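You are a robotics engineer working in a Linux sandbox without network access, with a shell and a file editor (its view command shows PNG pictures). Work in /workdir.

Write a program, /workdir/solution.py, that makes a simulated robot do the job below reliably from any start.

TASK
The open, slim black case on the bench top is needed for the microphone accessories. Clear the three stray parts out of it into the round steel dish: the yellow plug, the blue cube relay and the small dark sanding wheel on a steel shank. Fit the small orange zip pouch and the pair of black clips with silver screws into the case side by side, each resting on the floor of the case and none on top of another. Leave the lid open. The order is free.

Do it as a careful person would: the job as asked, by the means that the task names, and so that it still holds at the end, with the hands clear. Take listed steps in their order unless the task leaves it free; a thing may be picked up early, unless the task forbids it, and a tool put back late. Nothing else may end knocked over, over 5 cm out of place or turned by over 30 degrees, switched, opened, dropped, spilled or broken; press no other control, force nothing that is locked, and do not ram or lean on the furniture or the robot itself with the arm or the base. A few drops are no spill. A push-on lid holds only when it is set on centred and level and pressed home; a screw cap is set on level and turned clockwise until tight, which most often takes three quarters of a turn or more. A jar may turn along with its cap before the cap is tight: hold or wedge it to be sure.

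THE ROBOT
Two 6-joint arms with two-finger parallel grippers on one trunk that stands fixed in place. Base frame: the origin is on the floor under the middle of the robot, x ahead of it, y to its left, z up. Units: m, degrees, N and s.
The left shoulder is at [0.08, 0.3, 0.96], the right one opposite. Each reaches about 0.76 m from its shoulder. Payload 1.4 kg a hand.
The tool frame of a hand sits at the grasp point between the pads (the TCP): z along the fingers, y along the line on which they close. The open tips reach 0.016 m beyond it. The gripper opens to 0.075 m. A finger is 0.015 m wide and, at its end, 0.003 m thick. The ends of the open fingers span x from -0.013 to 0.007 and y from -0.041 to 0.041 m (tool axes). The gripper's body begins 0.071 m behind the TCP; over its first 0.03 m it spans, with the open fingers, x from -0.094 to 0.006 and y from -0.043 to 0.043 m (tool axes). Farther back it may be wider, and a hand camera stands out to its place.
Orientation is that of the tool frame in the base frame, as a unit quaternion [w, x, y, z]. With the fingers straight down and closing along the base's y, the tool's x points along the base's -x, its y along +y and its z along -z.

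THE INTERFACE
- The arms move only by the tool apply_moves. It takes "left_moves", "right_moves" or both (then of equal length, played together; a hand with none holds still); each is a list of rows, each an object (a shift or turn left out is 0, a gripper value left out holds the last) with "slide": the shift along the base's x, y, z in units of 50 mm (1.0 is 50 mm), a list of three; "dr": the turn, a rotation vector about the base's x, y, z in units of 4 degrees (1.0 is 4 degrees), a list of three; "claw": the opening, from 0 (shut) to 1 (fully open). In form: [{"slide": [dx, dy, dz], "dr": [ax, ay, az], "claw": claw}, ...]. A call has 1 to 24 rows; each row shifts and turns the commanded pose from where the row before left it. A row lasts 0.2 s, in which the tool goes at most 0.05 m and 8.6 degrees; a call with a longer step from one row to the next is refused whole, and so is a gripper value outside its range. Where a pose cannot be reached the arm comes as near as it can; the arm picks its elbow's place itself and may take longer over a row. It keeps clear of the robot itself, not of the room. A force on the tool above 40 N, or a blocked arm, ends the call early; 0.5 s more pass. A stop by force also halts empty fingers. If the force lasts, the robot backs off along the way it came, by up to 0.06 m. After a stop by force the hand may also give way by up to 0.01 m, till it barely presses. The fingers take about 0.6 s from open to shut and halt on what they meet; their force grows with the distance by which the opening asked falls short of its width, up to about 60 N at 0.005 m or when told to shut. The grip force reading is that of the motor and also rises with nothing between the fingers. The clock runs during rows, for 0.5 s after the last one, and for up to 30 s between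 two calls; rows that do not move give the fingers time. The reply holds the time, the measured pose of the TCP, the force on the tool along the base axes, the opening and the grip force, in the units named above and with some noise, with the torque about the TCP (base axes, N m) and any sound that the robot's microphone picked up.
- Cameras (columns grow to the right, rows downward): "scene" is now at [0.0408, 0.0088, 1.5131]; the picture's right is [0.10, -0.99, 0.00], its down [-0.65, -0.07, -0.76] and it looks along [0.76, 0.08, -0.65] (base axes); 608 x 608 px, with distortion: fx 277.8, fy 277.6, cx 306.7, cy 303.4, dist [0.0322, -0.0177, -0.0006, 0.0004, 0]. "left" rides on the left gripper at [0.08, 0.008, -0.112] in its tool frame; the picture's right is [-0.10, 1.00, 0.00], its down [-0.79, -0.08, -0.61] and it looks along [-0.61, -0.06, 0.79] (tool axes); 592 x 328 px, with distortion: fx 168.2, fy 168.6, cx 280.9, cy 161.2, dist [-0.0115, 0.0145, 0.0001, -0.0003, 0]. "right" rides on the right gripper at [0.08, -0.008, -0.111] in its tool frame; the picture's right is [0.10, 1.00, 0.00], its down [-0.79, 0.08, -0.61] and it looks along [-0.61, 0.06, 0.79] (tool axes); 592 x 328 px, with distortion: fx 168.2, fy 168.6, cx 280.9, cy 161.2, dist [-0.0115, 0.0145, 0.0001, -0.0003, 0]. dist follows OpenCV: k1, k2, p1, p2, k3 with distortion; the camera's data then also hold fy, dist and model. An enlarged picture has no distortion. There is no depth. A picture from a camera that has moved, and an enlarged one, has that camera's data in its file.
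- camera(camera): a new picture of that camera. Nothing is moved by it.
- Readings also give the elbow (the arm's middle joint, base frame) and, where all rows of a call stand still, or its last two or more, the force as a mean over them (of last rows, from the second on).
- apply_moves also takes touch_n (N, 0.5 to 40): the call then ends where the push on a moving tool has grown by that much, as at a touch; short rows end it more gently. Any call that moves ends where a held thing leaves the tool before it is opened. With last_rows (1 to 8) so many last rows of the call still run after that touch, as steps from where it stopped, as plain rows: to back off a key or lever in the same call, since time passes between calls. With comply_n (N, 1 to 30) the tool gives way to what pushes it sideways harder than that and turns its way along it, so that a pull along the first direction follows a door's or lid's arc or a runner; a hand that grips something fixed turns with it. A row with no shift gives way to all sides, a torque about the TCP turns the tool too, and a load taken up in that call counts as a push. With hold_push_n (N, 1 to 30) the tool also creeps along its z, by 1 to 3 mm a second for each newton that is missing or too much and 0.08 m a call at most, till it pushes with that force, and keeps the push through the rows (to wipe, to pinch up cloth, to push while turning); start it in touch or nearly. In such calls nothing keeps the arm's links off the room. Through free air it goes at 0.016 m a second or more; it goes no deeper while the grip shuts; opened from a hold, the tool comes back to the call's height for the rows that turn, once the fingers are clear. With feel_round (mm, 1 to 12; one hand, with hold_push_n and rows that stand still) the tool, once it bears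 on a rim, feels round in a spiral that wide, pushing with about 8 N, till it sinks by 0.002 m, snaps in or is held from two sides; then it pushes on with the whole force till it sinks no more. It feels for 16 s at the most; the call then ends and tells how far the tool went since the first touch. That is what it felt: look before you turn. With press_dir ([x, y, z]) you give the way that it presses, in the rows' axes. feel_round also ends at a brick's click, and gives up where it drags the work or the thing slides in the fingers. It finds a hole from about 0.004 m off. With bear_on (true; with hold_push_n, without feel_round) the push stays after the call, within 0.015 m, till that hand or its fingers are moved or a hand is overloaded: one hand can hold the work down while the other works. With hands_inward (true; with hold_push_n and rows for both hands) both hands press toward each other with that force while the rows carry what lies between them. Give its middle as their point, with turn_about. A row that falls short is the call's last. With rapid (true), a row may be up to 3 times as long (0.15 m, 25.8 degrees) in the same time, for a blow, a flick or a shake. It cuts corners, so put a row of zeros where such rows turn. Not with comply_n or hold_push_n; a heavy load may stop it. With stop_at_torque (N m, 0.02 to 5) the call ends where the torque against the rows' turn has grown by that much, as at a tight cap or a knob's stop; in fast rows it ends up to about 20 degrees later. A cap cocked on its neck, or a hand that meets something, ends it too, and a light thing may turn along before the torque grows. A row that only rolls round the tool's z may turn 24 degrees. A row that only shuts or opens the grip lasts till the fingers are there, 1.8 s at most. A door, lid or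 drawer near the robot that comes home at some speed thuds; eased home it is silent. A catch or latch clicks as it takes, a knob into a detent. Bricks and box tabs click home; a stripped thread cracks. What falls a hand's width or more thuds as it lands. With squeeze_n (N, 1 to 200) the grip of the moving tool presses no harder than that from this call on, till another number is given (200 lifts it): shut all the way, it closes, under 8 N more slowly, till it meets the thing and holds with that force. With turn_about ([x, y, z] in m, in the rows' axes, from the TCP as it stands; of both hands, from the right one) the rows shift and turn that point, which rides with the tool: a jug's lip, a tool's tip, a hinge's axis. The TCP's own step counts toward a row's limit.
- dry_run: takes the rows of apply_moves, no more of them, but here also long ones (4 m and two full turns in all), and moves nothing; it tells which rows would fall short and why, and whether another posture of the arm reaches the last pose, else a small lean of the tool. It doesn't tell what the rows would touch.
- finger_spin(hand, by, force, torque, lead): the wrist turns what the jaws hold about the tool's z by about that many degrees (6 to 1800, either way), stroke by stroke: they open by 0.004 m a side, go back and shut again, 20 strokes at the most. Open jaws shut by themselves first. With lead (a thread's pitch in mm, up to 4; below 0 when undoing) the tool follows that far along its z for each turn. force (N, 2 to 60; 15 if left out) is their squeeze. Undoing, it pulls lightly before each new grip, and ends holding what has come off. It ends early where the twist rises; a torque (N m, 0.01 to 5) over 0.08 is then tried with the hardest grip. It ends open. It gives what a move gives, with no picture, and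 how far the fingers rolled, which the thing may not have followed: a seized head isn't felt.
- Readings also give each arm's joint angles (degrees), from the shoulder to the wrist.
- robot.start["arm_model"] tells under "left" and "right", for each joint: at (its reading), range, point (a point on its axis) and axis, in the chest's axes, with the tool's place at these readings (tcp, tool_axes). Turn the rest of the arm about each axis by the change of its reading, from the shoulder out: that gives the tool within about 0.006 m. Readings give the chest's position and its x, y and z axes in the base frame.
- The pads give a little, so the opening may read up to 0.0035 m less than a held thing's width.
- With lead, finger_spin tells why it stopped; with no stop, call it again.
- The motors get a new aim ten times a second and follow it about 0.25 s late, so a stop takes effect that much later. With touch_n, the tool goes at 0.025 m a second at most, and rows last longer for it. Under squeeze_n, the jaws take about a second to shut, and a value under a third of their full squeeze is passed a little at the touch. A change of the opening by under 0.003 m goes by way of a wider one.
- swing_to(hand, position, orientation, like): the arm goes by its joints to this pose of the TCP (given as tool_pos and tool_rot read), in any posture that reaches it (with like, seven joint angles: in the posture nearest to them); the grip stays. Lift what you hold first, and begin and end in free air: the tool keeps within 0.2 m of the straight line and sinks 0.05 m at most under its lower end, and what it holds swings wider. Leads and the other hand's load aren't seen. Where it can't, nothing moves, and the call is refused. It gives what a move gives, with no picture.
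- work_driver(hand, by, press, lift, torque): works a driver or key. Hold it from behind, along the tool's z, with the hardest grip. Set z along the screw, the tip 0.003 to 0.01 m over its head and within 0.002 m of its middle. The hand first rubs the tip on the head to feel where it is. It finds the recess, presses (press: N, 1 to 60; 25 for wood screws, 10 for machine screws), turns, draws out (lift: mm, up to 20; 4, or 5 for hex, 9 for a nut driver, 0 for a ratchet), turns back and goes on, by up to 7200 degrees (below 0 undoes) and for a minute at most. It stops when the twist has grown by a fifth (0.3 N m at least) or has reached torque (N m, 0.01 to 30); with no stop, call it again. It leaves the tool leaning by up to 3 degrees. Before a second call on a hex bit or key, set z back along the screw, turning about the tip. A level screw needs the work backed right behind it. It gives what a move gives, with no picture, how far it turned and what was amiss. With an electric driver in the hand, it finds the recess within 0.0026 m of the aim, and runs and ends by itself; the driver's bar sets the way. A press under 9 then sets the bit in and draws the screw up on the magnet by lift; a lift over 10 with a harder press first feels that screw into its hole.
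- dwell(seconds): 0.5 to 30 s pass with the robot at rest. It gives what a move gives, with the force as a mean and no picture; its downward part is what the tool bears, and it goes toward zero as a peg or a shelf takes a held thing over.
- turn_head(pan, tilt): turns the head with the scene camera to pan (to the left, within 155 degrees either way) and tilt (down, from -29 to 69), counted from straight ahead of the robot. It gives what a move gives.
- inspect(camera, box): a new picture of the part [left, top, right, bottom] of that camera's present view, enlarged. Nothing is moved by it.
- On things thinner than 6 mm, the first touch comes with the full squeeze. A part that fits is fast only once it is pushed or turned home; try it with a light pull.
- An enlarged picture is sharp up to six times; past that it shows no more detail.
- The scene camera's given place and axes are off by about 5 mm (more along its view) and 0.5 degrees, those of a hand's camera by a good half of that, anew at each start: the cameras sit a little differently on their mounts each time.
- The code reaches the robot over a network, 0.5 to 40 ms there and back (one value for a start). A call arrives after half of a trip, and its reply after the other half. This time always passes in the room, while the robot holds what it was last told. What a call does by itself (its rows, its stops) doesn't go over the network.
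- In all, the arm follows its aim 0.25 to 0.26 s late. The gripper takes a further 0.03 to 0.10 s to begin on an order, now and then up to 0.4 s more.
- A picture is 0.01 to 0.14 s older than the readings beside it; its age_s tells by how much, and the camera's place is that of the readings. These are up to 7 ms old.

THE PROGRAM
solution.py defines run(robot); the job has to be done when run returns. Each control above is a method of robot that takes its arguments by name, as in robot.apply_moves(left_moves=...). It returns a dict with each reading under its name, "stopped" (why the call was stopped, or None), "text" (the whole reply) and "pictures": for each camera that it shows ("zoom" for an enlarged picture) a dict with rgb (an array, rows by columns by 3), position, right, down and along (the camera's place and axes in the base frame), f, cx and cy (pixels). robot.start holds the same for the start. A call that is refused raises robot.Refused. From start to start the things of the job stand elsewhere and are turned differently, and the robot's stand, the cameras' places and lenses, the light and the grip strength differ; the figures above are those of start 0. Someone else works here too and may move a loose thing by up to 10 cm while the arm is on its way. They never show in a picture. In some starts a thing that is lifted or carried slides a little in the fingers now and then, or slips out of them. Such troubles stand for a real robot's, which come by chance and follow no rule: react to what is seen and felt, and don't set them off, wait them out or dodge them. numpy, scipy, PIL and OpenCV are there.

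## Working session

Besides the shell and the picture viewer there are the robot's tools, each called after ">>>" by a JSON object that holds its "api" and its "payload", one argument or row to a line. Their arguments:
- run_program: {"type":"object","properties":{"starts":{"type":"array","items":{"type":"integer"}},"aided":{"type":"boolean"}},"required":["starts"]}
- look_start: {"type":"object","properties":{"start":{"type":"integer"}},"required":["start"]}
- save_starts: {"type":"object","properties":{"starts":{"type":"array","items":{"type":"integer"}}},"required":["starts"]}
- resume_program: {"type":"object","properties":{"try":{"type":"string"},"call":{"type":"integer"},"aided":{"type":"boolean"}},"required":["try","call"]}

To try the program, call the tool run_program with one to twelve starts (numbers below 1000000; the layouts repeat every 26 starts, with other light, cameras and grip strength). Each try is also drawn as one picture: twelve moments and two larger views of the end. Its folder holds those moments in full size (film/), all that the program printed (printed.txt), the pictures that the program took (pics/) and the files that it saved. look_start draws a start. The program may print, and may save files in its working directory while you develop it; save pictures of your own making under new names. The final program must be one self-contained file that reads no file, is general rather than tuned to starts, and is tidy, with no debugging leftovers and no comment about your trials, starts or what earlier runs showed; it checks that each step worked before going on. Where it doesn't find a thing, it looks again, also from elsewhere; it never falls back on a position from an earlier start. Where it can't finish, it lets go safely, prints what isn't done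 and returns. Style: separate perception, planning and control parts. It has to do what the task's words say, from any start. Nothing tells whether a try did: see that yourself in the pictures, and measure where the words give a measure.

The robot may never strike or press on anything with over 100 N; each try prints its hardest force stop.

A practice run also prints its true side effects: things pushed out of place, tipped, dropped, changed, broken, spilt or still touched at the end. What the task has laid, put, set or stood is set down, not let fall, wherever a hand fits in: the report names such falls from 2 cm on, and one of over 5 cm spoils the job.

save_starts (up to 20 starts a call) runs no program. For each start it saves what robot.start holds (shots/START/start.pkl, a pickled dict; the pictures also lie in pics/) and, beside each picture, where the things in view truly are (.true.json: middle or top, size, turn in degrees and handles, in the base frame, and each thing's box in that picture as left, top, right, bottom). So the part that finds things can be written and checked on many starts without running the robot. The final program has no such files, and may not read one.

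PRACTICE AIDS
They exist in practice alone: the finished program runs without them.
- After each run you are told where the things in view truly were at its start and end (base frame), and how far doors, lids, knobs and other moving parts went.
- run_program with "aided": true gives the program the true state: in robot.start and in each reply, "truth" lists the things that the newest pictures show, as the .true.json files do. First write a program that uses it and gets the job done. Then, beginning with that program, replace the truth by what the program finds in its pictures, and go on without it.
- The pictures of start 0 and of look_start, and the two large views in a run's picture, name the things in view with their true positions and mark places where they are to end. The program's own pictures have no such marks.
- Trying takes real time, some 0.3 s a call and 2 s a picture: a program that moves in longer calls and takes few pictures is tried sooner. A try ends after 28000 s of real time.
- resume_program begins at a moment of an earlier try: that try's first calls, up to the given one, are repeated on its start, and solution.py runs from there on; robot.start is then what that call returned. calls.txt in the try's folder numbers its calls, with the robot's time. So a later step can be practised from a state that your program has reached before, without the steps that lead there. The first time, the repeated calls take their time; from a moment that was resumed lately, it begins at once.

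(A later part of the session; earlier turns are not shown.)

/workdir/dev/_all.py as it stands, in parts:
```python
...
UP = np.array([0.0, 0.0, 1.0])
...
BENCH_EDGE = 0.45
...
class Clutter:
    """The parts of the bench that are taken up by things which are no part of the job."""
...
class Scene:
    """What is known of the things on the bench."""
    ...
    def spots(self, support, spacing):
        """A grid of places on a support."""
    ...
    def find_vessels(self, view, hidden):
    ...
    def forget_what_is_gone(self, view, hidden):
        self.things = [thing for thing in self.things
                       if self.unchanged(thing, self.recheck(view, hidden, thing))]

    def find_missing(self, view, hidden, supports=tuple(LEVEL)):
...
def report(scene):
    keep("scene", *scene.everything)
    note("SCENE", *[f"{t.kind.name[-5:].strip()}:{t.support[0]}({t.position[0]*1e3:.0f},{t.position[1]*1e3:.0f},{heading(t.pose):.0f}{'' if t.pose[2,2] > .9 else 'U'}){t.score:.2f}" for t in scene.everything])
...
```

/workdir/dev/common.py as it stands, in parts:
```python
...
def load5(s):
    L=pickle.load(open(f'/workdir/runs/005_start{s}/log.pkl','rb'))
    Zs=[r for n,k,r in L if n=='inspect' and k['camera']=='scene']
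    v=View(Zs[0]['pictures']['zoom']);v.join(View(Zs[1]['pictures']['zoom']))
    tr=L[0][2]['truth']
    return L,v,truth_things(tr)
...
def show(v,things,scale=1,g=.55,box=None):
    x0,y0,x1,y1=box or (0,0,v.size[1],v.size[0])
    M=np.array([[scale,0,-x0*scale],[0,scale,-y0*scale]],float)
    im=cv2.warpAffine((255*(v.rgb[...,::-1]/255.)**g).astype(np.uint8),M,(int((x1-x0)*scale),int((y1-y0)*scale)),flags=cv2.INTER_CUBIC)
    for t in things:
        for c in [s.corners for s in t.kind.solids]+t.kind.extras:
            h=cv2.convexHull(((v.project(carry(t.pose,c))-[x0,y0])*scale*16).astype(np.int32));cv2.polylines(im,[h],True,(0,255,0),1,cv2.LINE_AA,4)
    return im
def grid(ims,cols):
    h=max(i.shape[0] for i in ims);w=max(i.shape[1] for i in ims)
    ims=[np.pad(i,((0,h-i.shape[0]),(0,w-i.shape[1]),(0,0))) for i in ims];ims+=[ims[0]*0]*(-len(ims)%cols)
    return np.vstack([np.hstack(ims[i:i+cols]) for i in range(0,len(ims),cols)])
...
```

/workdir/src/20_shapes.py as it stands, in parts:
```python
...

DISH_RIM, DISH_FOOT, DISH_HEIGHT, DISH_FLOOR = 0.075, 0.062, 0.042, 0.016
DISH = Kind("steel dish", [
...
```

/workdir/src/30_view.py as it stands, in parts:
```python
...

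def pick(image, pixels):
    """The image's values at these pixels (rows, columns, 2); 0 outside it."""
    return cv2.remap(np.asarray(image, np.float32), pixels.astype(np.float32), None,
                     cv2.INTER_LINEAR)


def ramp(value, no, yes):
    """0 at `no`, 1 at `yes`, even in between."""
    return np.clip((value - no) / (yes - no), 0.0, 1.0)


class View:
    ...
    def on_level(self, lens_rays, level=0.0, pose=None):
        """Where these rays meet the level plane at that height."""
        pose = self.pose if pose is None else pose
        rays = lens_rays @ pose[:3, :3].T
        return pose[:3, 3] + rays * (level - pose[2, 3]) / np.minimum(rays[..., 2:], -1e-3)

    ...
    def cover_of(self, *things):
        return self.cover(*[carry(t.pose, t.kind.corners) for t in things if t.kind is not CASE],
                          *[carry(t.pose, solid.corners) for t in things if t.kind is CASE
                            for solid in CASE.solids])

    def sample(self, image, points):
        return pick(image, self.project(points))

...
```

```bash
cd /workdir && cat src/40_find.py src/45_scene.py src/50_locate.py
```

```text
# ======================================================================================
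# Perception: finding things by their outlines and colours
# ======================================================================================

def trace(view, line, count):
    """Points evenly along a line in the picture, and the line's direction as an edge vector."""
    steps = np.diff(view.project(line), axis=0)
    run = np.concatenate([[0.0], np.cumsum(length(steps) + 1e-9)])
    at = np.interp((np.arange(count) + 0.5) * run[-1] / count, run, np.arange(len(run)))
    index, part = at.astype(int), at[:, None] % 1
    angle = 2 * np.arctan2(steps[index, 0], -steps[index, 1])
    return (line[index] * (1 - part) + line[index + 1] * part,
            np.column_stack([np.cos(angle), np.sin(angle)]))


def climb(score, start, steps, rounds=6):
    """Goes uphill on a grid of these steps; `score` rates many points at once."""
    moves = combinations(*[(0, -step, step) if step else (0,) for step in steps])
    for _ in range(rounds):
        scores = score(start + moves)
        start = start + moves[scores.argmax()]
        if scores.argmax() == 0:
            break
    return start, scores.max()


class Stencil:
    """Points on the outline, on the body and around a thing as one view would show it."""

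    def __init__(self, view, kind, pose, count):
        eye, rim, facing, halo, self.bodies = local(pose, view.eye), [], [], [], []

        def first_hit(points, solids):
            return np.min([np.full(len(points), np.inf)]
                          + [solid.hit(eye, points - eye) for solid in solids], axis=0)

        for solid in kind.solids:
            others = [other for other in kind.solids if other is not solid]
            corners = carry(pose, solid.corners)
            ring = cv2.convexHull(view.project(corners).astype(np.float32), returnPoints=False)[:, 0]
            points, directions = trace(view, corners[[*ring, ring[0]]], count // len(kind.solids))
            points = local(pose, points)
            shown = first_hit(points, others) > 0.9995
            rim.append(points[shown])
            facing.append(directions[shown])
            outward = np.cross(np.roll(points, -1, 0) - np.roll(points, 1, 0), points - eye)
            around = (points + 0.0035 * outward / length(outward)[:, None])[::2]
            halo.append(around[np.isinf(first_hit(around, others))])
            inward = np.resize([0.2, 0.6, 0.35], len(around))[:, None]
            rays = points[::2] * (1 - inward) + points.mean(axis=0) * inward - eye
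            body = eye + rays * np.minimum(solid.hit(eye, rays), 1.0)[:, None]
            self.bodies.append((solid.material, body[first_hit(body, others) > 0.9995]))
        self.rim, self.facing, self.halo = np.vstack(rim), np.vstack(facing), np.vstack(halo)
        angles = np.arange(4) * np.pi / 2
        self.sectors = (1 + self.facing @ [np.cos(angles), np.sin(angles)]) ** 3


class Finder:
    """Fits things that lie on one support to the part of a view that is not hidden."""

    LEAST_IN_SIGHT = 0.7  # a thing of which less shows loses score

    def __init__(self, view, support, hidden):
        self.view, self.support, self.open = view, support, (~hidden).astype(np.float32)

    def in_sight(self, thing):
        rim = Stencil(self.view, thing.kind, thing.pose, 60).rim
        return self.view.sample(self.open, carry(thing.pose[None], rim)).mean()

    def score(self, stencil, poses, blur):
        """From 0 to 1: how well outline, colours and surroundings fit at each pose."""
        def share(material, points):
            pixels = view.project(carry(poses, points))
            shown = pick(self.open, pixels)
            unlike = ((1 - pick(view.materials[material], pixels)) * shown).sum(axis=1)
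            return 1 - (unlike + 0.4) / (shown.sum(axis=1) + 1.0)

        view = self.view
        sigma = blur * view.focal[0] / length(poses[0, :3, 3] - view.eye)
        rim = view.project(carry(poses, stencil.rim))
        shown = pick(self.open, rim)
        edges = view.edge_fit(rim, stencil.facing, sigma) * shown
        by_direction = edges @ stencil.sectors / (shown @ stencil.sectors + 1e-3)
        outline = (edges.mean(axis=1) + by_direction.min(axis=1) * shown.mean(axis=1)) / 2
        outline /= np.maximum(shown.mean(axis=1), self.LEAST_IN_SIGHT)
        colour = np.prod([share(*body) for body in stencil.bodies if len(body[1])], axis=0)
        surroundings = 0.4 + 0.6 * share(self.support, stencil.halo)
        return (outline + 0.1 * shown.mean(axis=1)) * colour * surroundings

    def refine(self, thing, spread=0.002):
        """The thing shifted and turned on its support to where it fits best."""
        kind, pose = thing.kind, thing.pose
        while spread > 0.0002:
            stencil = Stencil(self.view, kind, pose, 120)

            def moved(steps):
                return nudged(pose, np.insert(steps, [2, 2, 2], 0.0, axis=-1))

            spin = spread / kind.radius if kind.symmetry > 1 else 0.0
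            step, score = climb(lambda steps: self.score(stencil, moved(steps), 0.7 * spread),
                                np.zeros(3), (spread, spread, spin))
            pose, spread = moved(step), spread / 2
        return replace(thing, pose=pose, score=score * (1.0 if pose[2, 2] > 0.9 else 0.7))

    def find(self, kind, spots, spacing):
        """The best fit of this kind of thing, lying in any way near any of the spots."""
        view, fits = self.view, [Thing(kind, make_pose(), self.support)]
        likely = np.max([view.materials[solid.material] for solid in kind.solids], axis=0)
        likely = grown(blurred(likely * self.open, 3.0) > 0.55, 3)
        spots = spots[view.sample(likely, spots[None] + UP * 0.013)[0] > 0.5]
        patches = np.unique((spots / 0.2).round(), axis=0, return_inverse=True)[1].ravel()
        count = int(np.radians(kind.symmetry) * kind.radius / (2 * spacing)) + 1
        for rest in [np.eye(3)] + kind.upsets:
            trials = []
            for patch, step in itertools.product(np.unique(patches), range(count)):
                rotation = turn("z", step * kind.symmetry / count) @ rest
                places = spots[patches == patch] + UP * max(kind.depth(rotation), 0.0)
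                stencil = Stencil(view, kind, make_pose(places.mean(axis=0), rotation), 48)
                poses = make_pose(places, rotation)
                scores = self.score(stencil, poses, 0.5 * spacing)
                trials.append(Thing(kind, poses[scores.argmax()], self.support, scores.max()))
            trials.sort(key=lambda trial: -trial.score)
            fits += [self.refine(trial, 0.6 * spacing) for trial in trials[:5]]
        return max(fits, key=lambda fit: fit.score)


def lattice(xs, ys, spacing, level=0.0):
    return combinations(np.arange(*xs, spacing), np.arange(*ys, spacing), [level])


# ======================================================================================
# Perception: what lies where
# ======================================================================================

BENCH_EDGE = 0.45
WORK_X, WORK_Y = (0.44, 0.86), (-0.42, 0.56)
CASE_INSIDE = CASE_SIZE - [2 * CASE_WALL, 2 * CASE_WALL, 0]
OPENINGS = {"case": block((*CASE_INSIDE[:2], 0.015), (0, 0, CASE_SIZE[2] + 0.0075)),
            "dish": rod(2, (DISH_HEIGHT, DISH_HEIGHT + 0.005), DISH_RIM - 0.004, sides=24)}


class Clutter:
    """The parts of the bench that are taken up by things which are no part of the job."""

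    CELL = 0.002

    def __init__(self, view, explained):
        xs, ys = np.arange(0.3, 1.0, self.CELL), np.arange(-0.7, 0.8, self.CELL)
        cells = np.dstack(np.broadcast_arrays(xs[:, None], ys, 0.0))
        foreign = (view.materials["bench"] < 0.3) & ~grown(explained, 8)
        taken = (view.sample(foreign, cells) > 0.5) & (cells[..., 0] > BENCH_EDGE + 0.03)
        free = ~grown(grown(taken, -6), 6)
        self.corner = cells[0, 0, :2]
        self.distances = self.CELL * (cv2.distanceTransform(free.astype(np.uint8), cv2.DIST_L2, 5) - 1)

    def distance(self, points):
        cells = ((points[..., :2] - self.corner) / self.CELL).round().astype(int)
        cells = np.clip(cells, 0, np.array(self.distances.shape) - 1)
        return self.distances[cells[..., 0], cells[..., 1]]


class Scene:
    """What is known of the things on the bench."""

    FOUND = 0.25  # the score from which a fit counts

    def __init__(self):
        self.vessels = {"case": None, "dish": None}
        self.things = []
        self.clutter = None

    @property
    def everything(self):
        return [vessel for vessel in self.vessels.values() if vessel] + self.things

    def missing(self):
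        return [kind for kind, count in WANTED.items()
                for _ in range(count - sum(thing.kind is kind for thing in self.things))]

    def finder(self, view, hidden, support, target=None):
        """A finder to which all is hidden that the other known things explain or conceal."""
        hidden = hidden | grown(view.cover_of(*[t for t in self.things if t is not target]), 3)
        home = self.vessels.get(support)
        for vessel in self.vessels.values():
            if vessel and vessel is not home and vessel is not target and (
                    not home or length(vessel.position - view.eye) < length(home.position - view.eye)):
                hidden |= view.cover_of(vessel)
        if home:
            hidden |= ~view.cover(carry(home.pose, OPENINGS[support]))
        if support == "case" and local(home.pose @ LID, view.eye)[2] > 0:
            hidden |= view.cover(carry(home.pose, CASE.solids[1].corners))
        return Finder(view, support, hidden)

    def spots(self, support, spacing):
        """A grid of places on a support."""
        if support == "bench":
            spots = lattice(WORK_X, WORK_Y, spacing)
            return spots[self.clutter.distance(spots) > 0] if self.clutter else spots
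        x, y = OPENINGS[support].max(axis=0)[:2] - 0.008
        spots = lattice((-x, x), (-y, y), spacing, LEVEL[support])
        spots = spots[length(spots[:, :2]) < x] if support == "dish" else spots
        return carry(self.vessels[support].pose, spots)

    def recheck(self, view, hidden, thing):
        """The thing as it fits near its known place, or None if the view hardly shows that."""
        finder = self.finder(view, hidden, thing.support, thing)
        return finder.refine(thing) if finder.in_sight(thing) > 0.5 else None

    def unchanged(self, thing, fit):
        return fit is None or (fit.score > max(self.FOUND, 0.7 * thing.score)
                               and apart(thing, fit) < 0.0015)

    def find_vessels(self, view, hidden):
        for name, kind, spacing in (("case", CASE, 0.008), ("dish", DISH, 0.004)):
            known = self.vessels[name]
            if known and self.unchanged(known, self.recheck(view, hidden, known)):
                continue
            fit = self.finder(view, hidden, "bench", known).find(
                kind, lattice(WORK_X, WORK_Y, spacing), spacing)
            if fit.score > self.FOUND:
                self.move_vessel(name, fit)

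    def move_vessel(self, name, vessel):
        """Notes the new place of the case or the dish; what lies in it has gone along."""
        for thing in self.things:
            if thing.support == name:
                thing.pose = vessel.pose @ inverse(self.vessels[name].pose) @ thing.pose
        self.vessels[name] = vessel

    def forget_what_is_gone(self, view, hidden):
        self.things = [thing for thing in self.things
                       if self.unchanged(thing, self.recheck(view, hidden, thing))]

    def find_missing(self, view, hidden, supports=tuple(LEVEL)):
        for kind in self.missing():
            fits = []
            for support in supports:
                finder = self.finder(view, hidden, support)
                fit = finder.find(kind, self.spots(support, 0.003), 0.003)
                if fit.score > self.FOUND and finder.in_sight(fit) > 0.55:
                    fits.append(fit)
            if fits:
                self.things.append(max(fits, key=lambda fit: fit.score))


def apart(thing, other):
    """How far the farthest corner of a thing lies from the same corner of the other."""
    return length(carry(thing.pose, thing.kind.corners) - carry(other.pose, thing.kind.corners)).max()


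# ======================================================================================
# Perception: where a hand truly is
# ======================================================================================

def grain(light, mask):
    """The fine pattern of a surface, without its shading."""
    pattern = masked_blur(light, mask, 0.7) - masked_blur(light, mask, 5.0)
    return (np.clip(pattern, -0.15, 0.15) * mask).astype(np.float32)


def peak_offset(before, at, after):
    return 0.5 * (before - after) / (before - 2 * at + after - 1e-9)


class BenchPattern:
    """The mottled bench top as the head sees it. It ties the hand cameras to the head's."""

    PATCH = 14

    def __init__(self, view, hidden):
        self.view = view
        self.bare = view.bare_bench & ~hidden
        self.light = masked_blur(view.colour[2], self.bare, 1.0)

    def matches(self, view, pose, reach):
        """Points of the bench and the pixels, within reach of the expected, that show them."""
        points = view.on_level(view.all_rays, pose=pose)
        steep = pose[2, 3] > 0.22 * length(points - pose[:3, 3])
        known = steep & (self.view.sample(self.bare, points) > 0.9)
        expected = grain(self.view.sample(self.light, points), known)
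        seen = np.pad(grain(view.colour[2], view.bare_bench), reach)
        half, found = self.PATCH, []
        for y, x in itertools.product(*(range(half, size - half, 10) for size in view.size)):
            patch = np.s_[y - half:y + half + 1, x - half:x + half + 1]
            if not known[y, x] or known[patch].mean() < 0.7:
                continue
            around = seen[y - half:y + half + 1 + 2 * reach, x - half:x + half + 1 + 2 * reach]
            likeness = cv2.matchTemplate(around, expected[patch], cv2.TM_CCORR_NORMED)
            _, best, _, (i, j) = cv2.minMaxLoc(likeness)
            if best > 0.55 and 0 < min(i, j) and max(i, j) < 2 * reach:
                found.append([*points[y, x], x + i - reach + peak_offset(*likeness[j, i - 1:i + 2]),
                              y + j - reach + peak_offset(*likeness[j - 1:j + 2, i])])
        return np.hsplit(np.reshape(found, (-1, 5)), [3])

    def locate(self, view, tool, mount, reach):
        """The true pose of the tool that took this view and its covariance, or None."""
        step = np.zeros(6)
        for reach, tolerances in ((reach, (8, 3, 1.5)), (7, (1.5, 0.7)), (3, (0.5,))):
            points, pixels = self.matches(view, nudged(tool, step) @ mount, reach)
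            if len(points) < 15:
                return None

            def misfit(x):
                off = view.project(points, nudged(tool, x) @ mount) - pixels
                return np.concatenate([off.ravel(), x[:3] / 0.05, x[3:] / 0.3])

            for tolerance in tolerances:
                fit = least_squares(misfit, step, loss="cauchy", f_scale=tolerance,
                                    x_scale=[0.01] * 3 + [0.05] * 3, ftol=1e-4)
                step = fit.x
        agree = length(fit.fun[:-6].reshape(-1, 2)) < 1.0
        if agree.sum() < 15 or agree.mean() < 0.6:
            return None
        return nudged(tool, step), np.linalg.inv(fit.jac.T @ fit.jac)


def find_fingers(views, opening):
    """By what step a hand's camera sits off its given pose, judged by the fingertips in
    enlarged views whose poses are given in the tool's frame."""
    view, tips, pixels = views[0], [], []
    for side in (-1, 1):
        points, facing = trace(view, (FINGER_OUTLINE + [0, opening / 2, 0]) * [1, side, 1], 60)
        outline = view.project(points)

        def score(shifts, sigma):
            return sum(v.edge_fit(outline + shifts[:, None], facing, sigma).mean(1) for v in views)

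        shifts = combinations(range(-50, 51, 2), range(-50, 51, 2))
        shift, _ = climb(lambda s: score(s, 1.4), shifts[score(shifts, 1.4).argmax()], (0.25, 0.25))
        tips.append(points.mean(axis=0))
        pixels.append(view.project(tips[-1]) + shift)

    def misfit(step):
        off = view.project(np.array(tips), nudged(view.pose, step)) - pixels
        return np.concatenate([off.ravel() / 0.5, step[:3] / 0.003, step[3:] / 0.005])

    return least_squares(misfit, np.zeros(6), x_scale=0.003).x


class ArmErrors:
    """Learns from camera fixes how the true pose of a tool differs from the pose read."""

    MIDDLE = np.array([0.55, 0.1, 0.0])
    SHIFT, TILT = 0.009, 0.6                                  # of the whole arm, about MIDDLE
    JOINT_OFFSETS = np.array([0.4, 0.3, 0.5, 2.3, 2.0, 2.3])  # expected sizes, in degrees
    JOINT_SAG = np.array([0.0, 1.2, 1.0, 4.0, 13.0, 0.0])     # degrees a metre of lever
    NEARBY = np.array([20.0, 20.0, 30.0, 30.0, 40.0, 60.0])   # postures that err alike

    def __init__(self, side):
        self.side, self.postures, self.effects, self.errors, self.doubts = side, [], [], [], []

    def causes(self, read):
        """The posture, and the step of the tool that each cause of error would give in it."""
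        joints = arm_joints(self.side, read)
        _, points, axes = arm_chain(self.side, joints)
        tcp = read[:3, 3]

        def turning(about, through):
            return np.radians(np.hstack([np.cross(about, tcp - through), about]))

        def shifting(by):
            return np.hstack([by, np.zeros_like(by)])

        levers = np.cross(axes, (tcp + points[-1]) / 2 - points)[:, 2]
        return joints, np.vstack([
            shifting(self.SHIFT * np.eye(3)), self.TILT * turning(np.eye(3), self.MIDDLE),
            shifting(0.01 * (tcp - self.MIDDLE)[None]), shifting(0.002 * read[:3, :3].T),
            0.25 * turning(read[:3, :3].T, points[-1]),
            self.JOINT_OFFSETS[:, None] * turning(axes, points),
            (self.JOINT_SAG * levers)[:, None] * turning(axes, points)]).T

    def kinship(self, joints, effect):
        """The covariance of the error in one posture with the errors of all fixes."""
        near = np.exp(-0.5 * length((np.array(self.postures) - joints) / self.NEARBY) ** 2)
        unexplained = np.diag([0.0012] * 3 + [0.004] * 3) ** 2
        return effect @ np.vstack(self.effects).T + np.kron(near, unexplained)

    def learn(self, read, true, doubt):
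        joints, effect = self.causes(read)
        self.postures.append(joints)
        self.effects.append(effect)
        self.errors.append(step_between(read, true))
        self.doubts.append(2 * doubt + np.diag([0.0005] * 3 + [0.002] * 3) ** 2)
        gram = np.vstack([self.kinship(*fix) for fix in zip(self.postures, self.effects)])
        self.weights = np.linalg.solve(gram + block_diag(*self.doubts), np.ravel(self.errors))

    def stand(self):
        """The pose that takes the arm as it is read to where it truly stands."""
        if not self.errors:
            return make_pose()
        causes = np.vstack(self.effects).T @ self.weights
        middle = make_pose(self.MIDDLE)
        step = np.concatenate([self.SHIFT * causes[:3], np.radians(self.TILT * causes[3:6])])
        return nudged(middle, step) @ inverse(middle)

    def error(self, read):
        return self.kinship(*self.causes(read)) @ self.weights if self.errors else np.zeros(6)

    def truth(self, read):
        return nudged(read, self.error(read))

    def reading(self, true):
        read = true
        for _ in range(3):
            read = nudged(true, -self.error(read))
        return read
```

```bash
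cd /workdir && cat src/60_room.py src/70_plan.py src/80_control.py src/90_job.py; cat dev/plan1.py dev/lay.py
```

```text
# ======================================================================================
# Planning: free room and ways through it
# ======================================================================================

FLOOR_GIVE = 0.008  # floors count as this much lower, since touching them does no harm


def slab_distance(aside, above):
    """Distance from a body, given how far points lie beside it and above its top."""
    return np.hypot(np.maximum(aside, 0), np.maximum(above, 0)) + np.minimum(np.maximum(aside, above), 0)


def body_distance(thing, points, give=FLOOR_GIVE):
    points = local(thing.pose, points)
    x, y, z = points[..., 0], points[..., 1], points[..., 2]
    if thing.kind is CASE:
        half = CASE_SIZE / 2 - CASE_CORNER
        outside = slab_distance(np.abs(x) - half[0], np.abs(y) - half[1]) - CASE_CORNER
        pieces = [slab_distance(np.maximum(outside, -outside - CASE_WALL), z - CASE_SIZE[2]),
                  slab_distance(outside, z - CASE_FLOOR + give),
                  box_distance(local(LID, points), (0, 0, 0), LID_SIZE / 2)]
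    elif thing.kind is DISH:
        out = np.hypot(x, y)
        wall = np.interp(z, (DISH_FLOOR, DISH_HEIGHT), (DISH_FOOT, DISH_RIM - 0.005))
        pieces = [slab_distance(np.maximum(out - DISH_RIM, wall - out), z - DISH_HEIGHT),
                  slab_distance(out - DISH_RIM, z - DISH_FLOOR + give)]
    else:
        pieces = [box_distance(points, centre, half - edge) - edge
                  for centre, half, edge in thing.kind.boxes]
    return np.min(pieces, axis=0)


@dataclass
class Room:
    """The bench with the things that a hand has to keep clear of."""
    things: list
    clutter: Clutter

    AMPLE = 0.04  # greater distances are not told apart

    def without(self, *things):
        return replace(self, things=[t for t in self.things if t not in things])

    def adding(self, *things):
        return replace(self, things=self.things + list(things))

    def distance(self, points, give=FLOOR_GIVE):
        distance = np.minimum(points[..., 2] + give, self.clutter.distance(points))
        for thing in self.things:
            near = length(points - thing.position) < length(thing.kind.corners).max() + 0.07
            distance[near] = np.minimum(distance[near], body_distance(thing, points[near], give))
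        return np.minimum(distance, self.AMPLE + LINK_RADIUS)

    def sideways_distance(self, points):
        return np.minimum(self.distance(points, give=1.0), self.AMPLE)


@dataclass
class Mover:
    """An arm as the planner sees it: where it stands, how open it is and what it holds."""
    side: str
    stand: np.ndarray
    opening: float = FULL_OPENING
    load: np.ndarray = field(default_factory=lambda: np.zeros((0, 3)))

    def joints(self, poses):
        return arm_joints(self.side, inverse(self.stand) @ poses)

    def poses(self, joints):
        return self.stand @ arm_chain(self.side, joints)[0]

    def slack(self, poses):
        """Degrees left to the nearest joint limit; below zero where a pose is out of reach."""
        joints = self.joints(poses)
        return np.minimum(joints - JOINT_LOW, JOINT_HIGH - joints).min(axis=-1)

    def clearance(self, room, poses):
        centres, radii = hand_balls(self.opening)
        links = link_balls(self.side, self.joints(poses))
        points = np.concatenate([carry(poses, np.vstack([centres, self.load])),
                                 carry(self.stand, links)], axis=-2)
        radii = np.concatenate([radii, np.zeros(len(self.load)), np.full(6, LINK_RADIUS)])
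        return np.minimum((room.distance(points) - radii).min(axis=-1), room.AMPLE)

    def leg(self, start, end):
        """Poses on a straight line, turned as the joints would turn the tool between its ends."""
        first, last = self.joints(start), self.joints(end)
        count = int(max(length(end[:3, 3] - start[:3, 3]) / 0.01, np.abs(last - first).max() / 3)) + 2
        return make_pose(np.linspace(start[:3, 3], end[:3, 3], count),
                         self.poses(np.linspace(first, last, count))[:, :3, :3])

    def drawn_back(self, pose, up, back):
        """The pose raised and drawn toward the shoulder, at least as far as the reach needs."""
        inward = (FEET[self.side] - pose[:3, 3]) * [1, 1, 0]
        poses = shifted(pose, up * UP + np.outer(back + np.arange(0, 0.2, 0.005),
                                                 inward / length(inward)))
        return poses[np.argmax(self.slack(poses) > min(self.slack(pose), 2.0) - 1)]

    def way(self, room, start, end):
        """The lowest of some ways from start to end that keeps clear, or None."""
        ends = self.clearance(room, np.array([start, end]))
        for up, back, both in itertools.product((0, 0.02, 0.05, 0.09, 0.14), (0, 0.04, 0.1, 0.2),
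                                                ((1, 0), (0, 1), (1, 1))):
            stops = [self.drawn_back(pose, up, back) for pose, used in zip((start, end), both) if used]
            way = np.concatenate([self.leg(a, b) for a, b in itertools.pairwise([start, *stops, end])])
            needed = np.minimum(0.012, np.min(
                [end_room - 0.002 + 0.2 * length(way[:, :3, 3] - pose[:3, 3])
                 for end_room, pose in zip(ends, (start, end))], axis=0))
            over_bench = way[:, 0, 3].min() > min(start[0, 3], end[0, 3], BENCH_EDGE + 0.04) - 0.005
            if ((over_bench or not len(self.load))
                    and self.slack(way).min() > min(self.slack(start), 0.0) - 3
                    and (self.clearance(room, way) > needed).all()):
                return way
        return None


# ======================================================================================
# Planning: taking a thing and laying it down elsewhere
# ======================================================================================

LEAST_CLEARANCE = 0.0015
CARRY_HEIGHT = DISH_HEIGHT + 0.013
LETTING_GO = 0.012  # by this much the fingers open to let a thing go


def short_of(value, wanted, unit):
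    """A cost that grows as a value falls short."""
    return (np.maximum(wanted - value, 0.0) / unit) ** 2


def tightness(clearance):
    return np.where(clearance < LEAST_CLEARANCE, np.inf, short_of(clearance, 0.008, 0.004))


def hand_rotation(yaw, bank, pitch):
    """Fingers that close across `yaw`, along a line that is `bank` off level."""
    return turn("z", yaw) @ turn("x", bank) @ turn("y", pitch) @ FINGERS_DOWN


def lowest(rotations, points):
    return (rotations[..., 2, :] @ points.T).min(axis=-1)


@dataclass
class Stop:
    """Where the fingers shut or open, with the poses above it for the empty and the full hand."""
    pose: np.ndarray
    opening: float
    cost: float
    above_empty: np.ndarray = None
    above_full: np.ndarray = None


@dataclass
class Grip:
    stop: Stop
    hold: Hold
    pitch: float
    in_hand: np.ndarray  # the thing's pose in the tool's frame once the fingers have squared it


@dataclass
class Transfer:
    side: str
    thing: Thing
    grip: Grip
    release: Stop
    laid: Thing

    @property
    def cost(self):
        return self.grip.stop.cost + self.release.cost

    @property
    def load(self):
        return carry(self.grip.in_hand, self.thing.kind.skin)


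def rate_poses(mover, room, poses, costs, count):
    """The costs with those of reach and room added; only the best so many are looked into."""
    slack = mover.slack(poses)
    costs = np.where(slack < 0, np.inf, costs + short_of(slack, 10.0, 10.0))
    best = np.argsort(costs)[:min(count, np.isfinite(costs).sum())]
    rated = np.full(len(costs), np.inf)
    rated[best] = costs[best] + tightness(mover.clearance(room, poses[best]))
    return rated


def grips_by(mover, room, thing, hold):
    """The best grip by this hold for each side from which, and each slant at which, it is taken."""
    across = thing.pose[:3, :3] @ hold.across
    if abs(across[2]) > 0.3:
        return
    square = np.degrees(np.arctan2(across[1], across[0])) - 90
    groups = (square, square + 180), range(-60, 61, 5)
    yaw, pitch, skew, bank, aside = combinations(
        *groups, (-15, 0, 15), range(-30, 31, 5), (-1, 0, 1) if hold.play else (0,)).T
    rotations = hand_rotation(yaw + skew, bank, pitch)
    points = carry(thing.pose, np.array([hold.point])) + np.outer(aside * hold.play,
                                                                  turn("z", square)[:, 0])
    tip, up_the_pad = np.array([0.001, 0.0, TIP]), np.array([-0.35, 0.0, -1.0])
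    tip_height = LEVEL[thing.support] + 0.002 - lowest(rotations, finger_points(hold.width) - tip)
    depth = np.minimum((points[:, 2] - tip_height) / (rotations[:, 2] @ up_the_pad), 0.02)
    pads = tip + np.outer(depth, up_the_pad)
    poses = make_pose(points - (rotations @ pads[..., None])[..., 0], rotations)
    costs = (hold.cost + (bank / (20 if hold.round else 10)) ** 2 + (skew / 11) ** 2
             + (pitch / 50) ** 2 + 0.5 * aside**2 + short_of(depth, 0.006, 0.003))
    costs = rate_poses(mover, room, poses, np.where(depth < 0.002, np.inf, costs), 2500)
    by_group = costs.reshape(len(groups[0]) * len(groups[1]), -1)
    for k in by_group.argmin(axis=1) + np.arange(0, by_group.size, by_group.shape[1]):
        if np.isfinite(costs[k]):
            squared = hand_rotation(yaw[k], 0.0, pitch[k])
            in_hand = inverse(make_pose(points[k] - squared @ pads[k], squared)) @ thing.pose
            yield Grip(Stop(poses[k], mover.opening, costs[k]), hold, pitch[k], in_hand)


def add_ways_up(mover, room, stop, thing, load):
    """Adds to a stop how the hand comes and goes; its cost gets infinite if it cannot."""
    def way_up(hand, obstacles, rise):
        closing, along = stop.pose[:3, 1], stop.pose[:3, 2]
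        tops = [shifted(stop.pose, way * rise / way[2])
                for way in (UP - closing * closing[2], UP - along, -along)]
        tops.append(hand.drawn_back(stop.pose, rise, 0.0))
        lines = np.linspace(stop.pose, np.array(tops), 10)
        clearance = hand.clearance(obstacles, lines)
        costs = tightness(clearance).mean(axis=0) + tightness(clearance[-1] - 0.003)
        costs[hand.slack(lines[-1]) < -2] = np.inf
        return tops[costs.argmin()], costs.min()

    mover = replace(mover, opening=stop.opening)
    top = max(carry(thing.pose, thing.kind.corners)[:, 2].max() + 0.013, CARRY_HEIGHT)
    level = LEVEL[thing.support]
    stop.above_empty, empty = way_up(mover, room.adding(thing), top - level)
    stop.above_full, full = way_up(replace(mover, load=load), room, CARRY_HEIGHT - level)
    stop.cost += empty + full


def find_grips(mover, room, thing):
    best = {}
    for hold, spare in itertools.product(thing.kind.holds, (0.011, 0.018)):
        for grip in grips_by(replace(mover, opening=hold.width + spare), room, thing, hold):
            key = hold, grip.pitch, (grip.in_hand[:3, :3] @ hold.across)[1] > 0
            if key not in best or grip.stop.cost < best[key].stop.cost:
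                best[key] = grip
    for grip in best.values():
        add_ways_up(mover, room.without(thing), grip.stop, thing, carry(grip.in_hand, thing.kind.skin))
    return [grip for grip in best.values() if np.isfinite(grip.stop.cost)]


def find_places(room, thing, support, spots, rng):
    """Poses in which the thing could lie, and costs for being cramped or for wasting room."""
    rotations = turn("z", rng.uniform(0, 360, 4000)) @ thing.pose[:3, :3]
    poses = make_pose(rng.choice(spots, 4000) + UP * thing.kind.depth(rotations[0]), rotations)
    clearance = room.sideways_distance(carry(poses, thing.kind.skin)).min(axis=1)
    clearance -= 0.002 if support == "dish" else 0.008
    poses, clearance = poses[clearance > 0][:1200], clearance[clearance > 0][:1200]
    costs = short_of(clearance, 0.007, 0.006)
    if support != "bench":
        probes = spots[::7] + UP * 0.012
        free = room.sideways_distance(probes).clip(0, None) ** 2
        left = [np.minimum(free, body_distance(Thing(thing.kind, pose), probes).clip(0, None) ** 2).sum()
                for pose in poses]
        costs += 4 * (np.max(left, initial=0) - np.array(left)) / free.sum()
    return poses, costs


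def releases_for(mover, room, thing, grip, places, place_costs, rng):
    """The best poses in which a hand with this grip could let go, each with the thing's place."""
    count = 6000
    chosen = rng.integers(len(places), size=count)
    bank = rng.normal(0, 25 if grip.hold.round else 14, count)
    tilt = rng.normal(0, 7, count)
    level = (places @ inverse(grip.in_hand))[chosen]
    yaw = np.degrees(np.arctan2(level[:, 1, 1], level[:, 0, 1])) - 90
    rotations = hand_rotation(yaw, bank, grip.pitch + tilt)
    mover = replace(mover, opening=grip.hold.width + LETTING_GO)
    under = np.vstack([carry(grip.in_hand, thing.kind.corners), finger_points(grip.hold.width)])
    middle = grip.in_hand[:3, 3]
    drop = -lowest(rotations, under - middle) - thing.kind.depth(thing.pose[:3, :3])
    poses = make_pose(places[chosen, :3, 3] + np.outer(drop, UP) - rotations @ middle, rotations)
    costs = (place_costs[chosen] + (bank / (40 if grip.hold.round else 18)) ** 2
             + (tilt / 12) ** 2 + (drop / 0.007) ** 2)
    costs = rate_poses(mover, room, poses, np.where(drop > 0.012, np.inf, costs), 120)
    return [(Stop(poses[k], mover.opening, costs[k]), places[chosen[k]])
            for k in np.argsort(costs)[:3] if np.isfinite(costs[k])]


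def plan_transfers(mover, room, thing, support, spots, rng):
    """Ways to take the thing to one of the spots on a support, the better ones first."""
    grips, rest = find_grips(mover, room, thing), room.without(thing)
    if not grips or not len(spots):
        return
    places, costs = find_places(rest, thing, support, spots, rng)
    if not len(places):
        return
    transfers = sorted((Transfer(mover.side, thing, grip, stop, Thing(thing.kind, place, support))
                        for grip in grips
                        for stop, place in releases_for(mover, rest, thing, grip, places, costs, rng)),
                       key=lambda transfer: transfer.cost)[:40]
    for transfer in transfers:
        add_ways_up(mover, rest, transfer.release, transfer.laid, transfer.load)
    for transfer in sorted(transfers, key=lambda transfer: transfer.cost):
        loaded = replace(mover, opening=transfer.grip.hold.width, load=transfer.load)
        if np.isfinite(transfer.cost) and loaded.way(
                rest, transfer.grip.stop.above_full, transfer.release.above_full) is not None:
            yield transfer


# ======================================================================================
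# Control
# ======================================================================================

class Setback(Exception):
    """A step has not worked; the job goes on with a new look at the bench."""


class Head:
    """The scene camera, which looks at the bench from one fixed pose."""

    def __init__(self, robot):
        self.robot = robot
        robot.turn_head(pan=3, tilt=48)
        self.lens = View(robot.start["pictures"]["scene"])

    def look(self):
        tiles = []
        for left in (-0.6, -0.04):
            box = np.array([[left, -0.33], [left + 0.57, 0.24]]) * self.lens.focal + self.lens.centre
            reply = self.robot.inspect(camera="scene", box=box.ravel().astype(int).tolist())
            tiles.append(View(reply["pictures"]["zoom"]))
        tiles[0].join(tiles[1])
        return tiles[0]


class Arm:
    """One arm with its gripper and camera. It is told true poses and makes up for its errors."""

    SQUEEZE = 30
    ROWS_A_CALL = 24

    def __init__(self, robot, side):
        self.robot, self.side, self.reply = robot, side, robot.start
        self.command = read_pose(robot.start, side)
        self.given_mount = inverse(self.command) @ View(robot.start["pictures"][side]).pose
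        self.mount = self.given_mount
        self.errors = ArmErrors(side)
        self.mirror = np.array([1, 1, 1, 1, 1, 1] if side == "left" else [-1, 1, 1, 1, -1, -1])

    @property
    def pose(self):
        return self.errors.truth(read_pose(self.reply, self.side))

    @property
    def opening(self):
        return self.reply[self.side + "_opening"]

    @property
    def mover(self):
        return Mover(self.side, self.errors.stand(), self.opening)

    def posture(self, joints):
        """The pose at these angles of the left arm, or at their mirror image for the right."""
        return self.mover.poses(self.mirror * np.array(joints, float))

    def play(self, rows, **options):
        self.reply = self.robot.apply_moves(**{self.side + "_moves": rows}, **options)
        if self.reply["stopped"] or "out of reach" in self.reply["text"]:
            self.command = read_pose(self.reply, self.side)
            note("STOP", self.reply["text"][:400])  #dev
            raise Setback(f"the {self.side} arm stopped short")

    def send(self, commands):
        """Runs through these poses, which are given as the arm would read them."""
        rows = []
        for command in commands:
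            step = step_between(self.command, command)
            slide, spin = step[:3] / 0.05, np.degrees(step[3:]) / 4
            count = int(max(length(slide) / 0.95, length(spin) / 2.1)) + 1
            rows += [{"slide": (slide / count).tolist(), "dr": (spin / count).tolist()}] * count
            self.command = command
        for first in range(0, len(rows), self.ROWS_A_CALL):
            self.play(rows[first:first + self.ROWS_A_CALL])

    def follow(self, way, stride=2):
        self.send([self.errors.reading(pose) for pose in way[::-stride][::-1]])

    def move_straight(self, pose, pace=0.008):
        self.follow(line_between(self.pose, pose, pace)[1:], stride=1)

    def settle(self, pose, height_tolerance=0.0015):
        """Shifts the command until the soft arm has come to the pose; returns what is left."""
        aim = self.errors.reading(pose)
        for _ in range(5):
            miss = pose[:3, 3] - self.pose[:3, 3]
            rising = np.abs(miss[2] - 0.0005) > height_tolerance
            if length(miss[:2]) < 0.0012 and not rising:
                break
            lead = self.command[:3, 3] - aim[:3, 3] + miss * [0.9, 0.9, 0.6 * rising]
            self.send([shifted(aim, np.clip(lead, [-0.008, -0.008, -0.013], [0.008, 0.008, 0.013]))])
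        miss = pose[:3, 3] - self.pose[:3, 3]
        note("   settle", _, "miss", miss * 1e3, "lead", (self.command - aim)[:3, 3] * 1e3, "elbow", arm_joints(self.side, aim)[2].round())  #dev
        return miss

    def open_to(self, width):
        self.play([{"claw": float(min(width / FULL_OPENING, 1.0))}])

    def shut(self):
        self.play([{"claw": 0.0}], squeeze_n=self.SQUEEZE)

    def holds(self, width):
        note("   opening", round(self.opening * 1e3, 1), "of", width * 1e3, self.reply[self.side + "_grasp_force"])  #dev
        return width - 0.011 < self.opening < width + 0.006

    def measure_mount(self):
        """By what step the camera sits off its given pose, as one look at the fingers tells."""
        x, y = View(self.robot.start["pictures"][self.side]).centre.astype(int).tolist()
        reply = self.robot.inspect(camera=self.side, box=[x - 70, y - 50, x + 70, y + 28])
        view = View(reply["pictures"]["zoom"])
        view.pose = self.given_mount
        return find_fingers([view], self.opening)

    def look(self, pattern):
        """A view from the hand at its true pose. Each look teaches the arm more of its errors."""
        view = View(self.robot.camera(camera=self.side)["pictures"][self.side])
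        read = view.pose @ inverse(self.given_mount)
        reach = 34 if len(self.errors.postures) < 3 else 12
        fix = pattern.locate(view, self.errors.truth(read), self.mount, reach)
        note("   fix", None if fix is None else (step_between(self.errors.truth(read), fix[0])[:3] * 1e3, np.sqrt(np.diag(fix[1]))[:3] * 1e3))  #dev
        if fix:
            self.errors.learn(read, *fix)
        view.pose = self.errors.truth(read) @ self.mount
        keep("hand", self.side, view.pose, self.mount, self.opening)  #dev
        return view

    def blind_spot(self, view, load=()):
        """The pixels of a view from this hand that the hand itself and its load cover."""
        fingers = finger_points(self.opening)
        pieces = [fingers[(side * fingers[:, 1] > 0) & (np.abs(fingers[:, 2] - z) < 0.021)]
                  for side in (-1, 1) for z in (-0.003, -0.041)]
        pieces.append(block((0.104, 0.15, 0.13), (-0.044, 0, -0.124)))
        tool = view.pose @ inverse(self.mount)
        return grown(view.cover(*[carry(tool, piece) for piece in [*pieces, *load]]), 3)


# ======================================================================================
# The job
# ======================================================================================

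PARKED = (34, 95, 95, 75, 0, 0)
CALIBRATING = ((-27, 72, 59, 73, 3, -64), (-26, 57, 46, 53, 3, -66), (-12, 82, 72, 75, 0, 0),
               (-22, 58, 43, 70, -3, 65))


class Job:
    ROUNDS = 14

    def __init__(self, robot):
        self.arms = {side: Arm(robot, side) for side in FEET}
        self.head = Head(robot)
        self.scene = Scene()
        self.pattern = None
        self.rng = np.random.default_rng(0)

    @property
    def room(self):
        return Room(self.scene.everything, self.scene.clutter)

    def travel(self, arm, pose, **load):
        way = replace(arm.mover, **load).way(self.room, arm.pose, pose)
        if way is None:
            raise Setback("no free way")
        arm.follow(way)

    def survey(self):
        view, scene = self.head.look(), self.scene
        hidden = view.on_level(view.all_rays)[..., 0] < BENCH_EDGE
        scene.find_vessels(view, hidden)
        scene.forget_what_is_gone(view, hidden)
        scene.find_missing(view, hidden)
        explained = view.cover_of(*scene.everything)
        scene.clutter = scene.clutter or Clutter(view, explained)
        self.pattern = BenchPattern(view, explained)
        report(scene)  #dev

    def calibrate(self, arm):
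        steps = []
        for joints in CALIBRATING[1:]:
            self.travel(arm, arm.posture(joints))
            steps.append(arm.measure_mount())
        arm.mount = nudged(arm.given_mount, np.median(steps, axis=0))
        note("mount", np.array(steps)[:, :3].ravel() * 1e3)  #dev
        for joints in CALIBRATING[::-1]:
            self.travel(arm, arm.posture(joints))
            arm.look(self.pattern)

    def transfer(self, plan):
        arm, thing, grip, release = self.arms[plan.side], plan.thing, plan.grip.stop, plan.release
        width = plan.grip.hold.width
        arm.open_to(grip.opening)
        self.travel(arm, grip.above_empty)
        view = arm.look(self.pattern)
        fit = self.scene.recheck(view, arm.blind_spot(view), thing)
        note("   seen", fit and (round(fit.score, 2), (fit.position - thing.position) * 1e3)); keep("check", thing)  #dev
        if fit and (fit.score < 0.15 or apart(fit, thing) > 0.008):
            raise Setback("it has moved")
        arm.settle(grip.above_empty, 0.01)
        arm.move_straight(grip.pose)
        arm.settle(grip.pose)
        arm.look(self.pattern)  #dev
        arm.shut()
        if not arm.holds(width):
            arm.open_to(grip.opening)
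            arm.move_straight(grip.above_empty)
            raise Setback("missed")
        self.scene.things.remove(thing)
        arm.move_straight(grip.above_full)
        if not arm.holds(width):
            raise Setback("lost")
        self.travel(arm, release.above_full, load=plan.load)
        if not arm.holds(width):
            raise Setback("lost")
        view = arm.look(self.pattern)
        vessel = self.scene.vessels.get(plan.laid.support)
        if vessel:
            fit = self.scene.recheck(view, arm.blind_spot(view, [plan.load]), vessel)
            note("   seen", fit and (round(fit.score, 2), (fit.position - vessel.position) * 1e3)); keep("check", vessel)  #dev
        arm.settle(release.above_full, 0.01)
        arm.move_straight(release.pose)
        arm.settle(shifted(release.pose, -0.002 * UP))
        arm.open_to(release.opening)
        arm.move_straight(release.above_empty)
        self.scene.things.append(plan.laid)
        view = arm.look(self.pattern)  #dev
        fit = self.scene.recheck(view, arm.blind_spot(view), plan.laid)  #dev
        note("   seen", fit and (round(fit.score, 2), (fit.position - plan.laid.position) * 1e3)); keep("check", plan.laid)  #dev

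    def next_plan(self):
        scene, arm = self.scene, self.arms["left"]
        for kind in (RELAY, WHEEL, PLUG, POUCH, CLIP):
            for thing in scene.things:
                if thing.kind is kind and thing.support != kind.goal:
                    for plan in plan_transfers(arm.mover, self.room, thing, kind.goal, scene.spots(kind.goal, 0.003), self.rng):
                        return plan
                    note("no plan", kind.name)  #dev

    def run(self):
        for arm in self.arms.values():
            arm.follow(arm.mover.leg(arm.pose, arm.posture(PARKED)))
        self.survey()
        arm = self.arms["left"]
        self.calibrate(arm)
        for _ in range(self.ROUNDS):
            plan = self.next_plan()
            if plan is None:
                break
            note("PLAN", desc(plan))  #dev
            try:
                self.transfer(plan)
            except Setback as setback:
                note("SETBACK", setback)  #dev
            self.travel(arm, arm.posture(PARKED))
            self.survey()


def run(robot):
    Job(robot).run()
from common import *
rng=np.random.default_rng(0)
for s in map(int,sys.argv[1:]):
    S=ideal(s);t0=time.time();o=''
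    for th in list(S.things):
        t=next(plan_transfers(Mover('left',make_pose()),Room(S.everything,S.clutter),th,th.kind.goal,S.spots(th.kind.goal,.003),rng),None)
        if t is None: o+=f' | {th.kind.name} NONE({len(find_grips(Mover("left",make_pose()),Room(S.everything,S.clutter),th))})'
        else: o+=' | '+desc(t);S.things.append(t.laid)
        S.things.remove(th)
    print(s,f'{time.time()-t0:.0f}s',o,flush=True)
import json,pickle
def layout(s):
    T={}
    for c in ('scene','left','right'):
        for t in json.load(open(f'/workdir/shots/{s}/pics/000_{c}.true.json'))['things']:
            T[(t['name'],tuple(t.get('centre',t.get('top'))))]=t
    return list(T.values())
if __name__=='__main__':
  for s in list(range(26))+[26,31,36,39]:
    o=f'{s:2d} '
    T=layout(s)
    for nm,ab in(('microphone case','C'),('steel parts dish','D'),('zip pouch','P'),('microphone clip','c'),('flap wheel','w')):
        for t in T:
            if t['name']==nm and 'centre' in t and t['centre'][2]>.8 and not(ab=='P' and t['size'][0]>.15):
                o+=f"{ab}({t['centre'][0]*1e3:.0f},{t['centre'][1]*1e3:.0f}"+(f",{t['yaw']:.0f}) " if ab!='D' else ') ')
    print(o)
  for s in (13,10,5):
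    print(s,[(t['name'],t.get('centre',t.get('top')),t.get('size'),t.get('yaw')) for t in layout(s) if t.get('centre',t.get('top'))[2]>.8 and t['name'] not in('microphone case','steel parts dish','microphone clip','flap wheel','relay','power connector')])
```

View /workdir/start0/pics/000_scene.png

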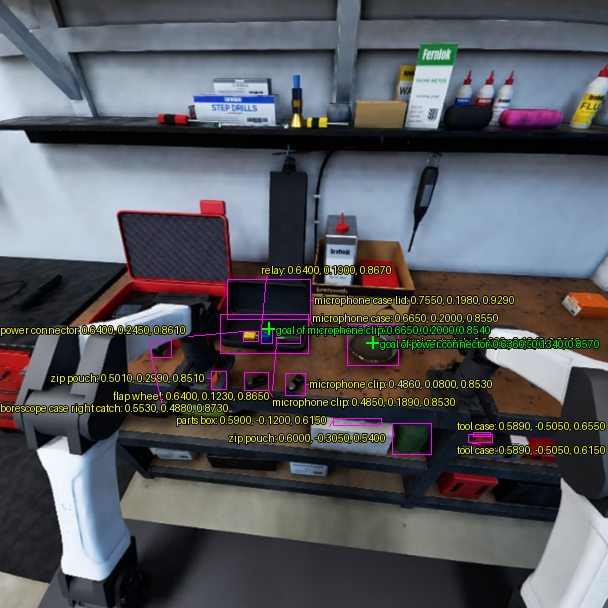

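```bash
cd /workdir && python3 - <<'E'
import re
p='src/30_view.py';s=open(p).read()
old=s[s.index('def pick('):s.index('def ramp(')]
new='''def pick(image, pixels):
    """The image's values at these pixels (..., 2); 0 outside it."""
    count, row = pixels.size // 2, 1024
    table = np.zeros((count // row + 1, row, 2), np.float32)
    table.reshape(-1, 2)[:count] = pixels.reshape(-1, 2)
    values = cv2.remap(np.asarray(image, np.float32), table, None, cv2.INTER_LINEAR)
    return values.ravel()[:count].reshape(pixels.shape[:-1])


'''
open(p,'w').write(s.replace(old,new))
p='src/40_find.py';s=open(p).read()
open(p,'w').write(s.replace("view.sample(likely, spots[None] + UP * 0.013)[0]","view.sample(likely, spots + UP * 0.013)"))
p='src/20_shapes.py';s=open(p).read()
open(p,'w').write(s.replace("0.042, 0.016","0.042, 0.017"))
E
cat > dev/surv1.py <<'E'
from common import *
for s in map(int,sys.argv[1:]):
    L,view,T=load5(s);scene=Scene();t0=time.time()
    hidden = view.on_level(view.all_rays)[..., 0] < BENCH_EDGE
    scene.find_vessels(view, hidden);t1=time.time()
    scene.forget_what_is_gone(view, hidden)
    scene.find_missing(view, hidden)
    explained = view.cover_of(*scene.everything)
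    scene.clutter = Clutter(view, explained)
    report(scene);print(s,round(t1-t0),round(time.time()-t0),LINES[-1])
    cv2.imwrite(f'/workdir/v/surv{s}.png',grid([show(view,scene.everything,.8),cv2.cvtColor(np.clip(scene.clutter.distances[::-1,::-1]*5000,0,255).astype(np.uint8),cv2.COLOR_GRAY2BGR)],1))
E
cd dev && (python3 surv1.py 3 12 13 5 10 15 & python3 surv1.py 22 24 25 11 20 21; wait)
```

```text
Traceback (most recent call last):
  File "/workdir/dev/surv1.py", line 5, in <module>
    scene.find_vessels(view, hidden);t1=time.time()
    ~~~~~~~~~~~~~~~~~~^^^^^^^^^^^^^^
  File "/workdir/dev/_all.py", line 746, in find_vessels
    fit = self.finder(view, hidden, "bench", known).find(
  File "/workdir/dev/_all.py", line 648, in find
    scores = self.score(stencil, poses, 0.5 * spacing)
  File "/workdir/dev/_all.py", line 610, in score
    edges = view.edge_fit(rim, stencil.facing, sigma) * shown
            ~~~~~~~~~~~~~^^^^^^^^^^^^^^^^^^^^^^^^^^^^
  File "/workdir/dev/_all.py", line 492, in edge_fit
    return seen[..., 0] * facing[:, 0] + seen[..., 1] * facing[:, 1]
           ~~~~~~~~~~~~~^~~~~~~~~~~~~~
ValueError: operands could not be broadcast together with shapes (23,) (39,) 
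Traceback (most recent call last):
  File "/workdir/dev/surv1.py", line 5, in <module>
    scene.find_vessels(view, hidden);t1=time.time()
    ~~~~~~~~~~~~~~~~~~^^^^^^^^^^^^^^
  File "/workdir/dev/_all.py", line 746, in find_vessels
    fit = self.finder(view, hidden, "bench", known).find(
  File "/workdir/dev/_all.py", line 648, in find
    scores = self.score(stencil, poses, 0.5 * spacing)
  File "/workdir/dev/_all.py", line 610, in score
    edges = view.edge_fit(rim, stencil.facing, sigma) * shown
            ~~~~~~~~~~~~~^^^^^^^^^^^^^^^^^^^^^^^^^^^^
  File "/workdir/dev/_all.py", line 492, in edge_fit
    return seen[..., 0] * facing[:, 0] + seen[..., 1] * facing[:, 1]
           ~~~~~~~~~~~~~^~~~~~~~~~~~~~
ValueError: operands could not be broadcast together with shapes (22,) (39,) 
```

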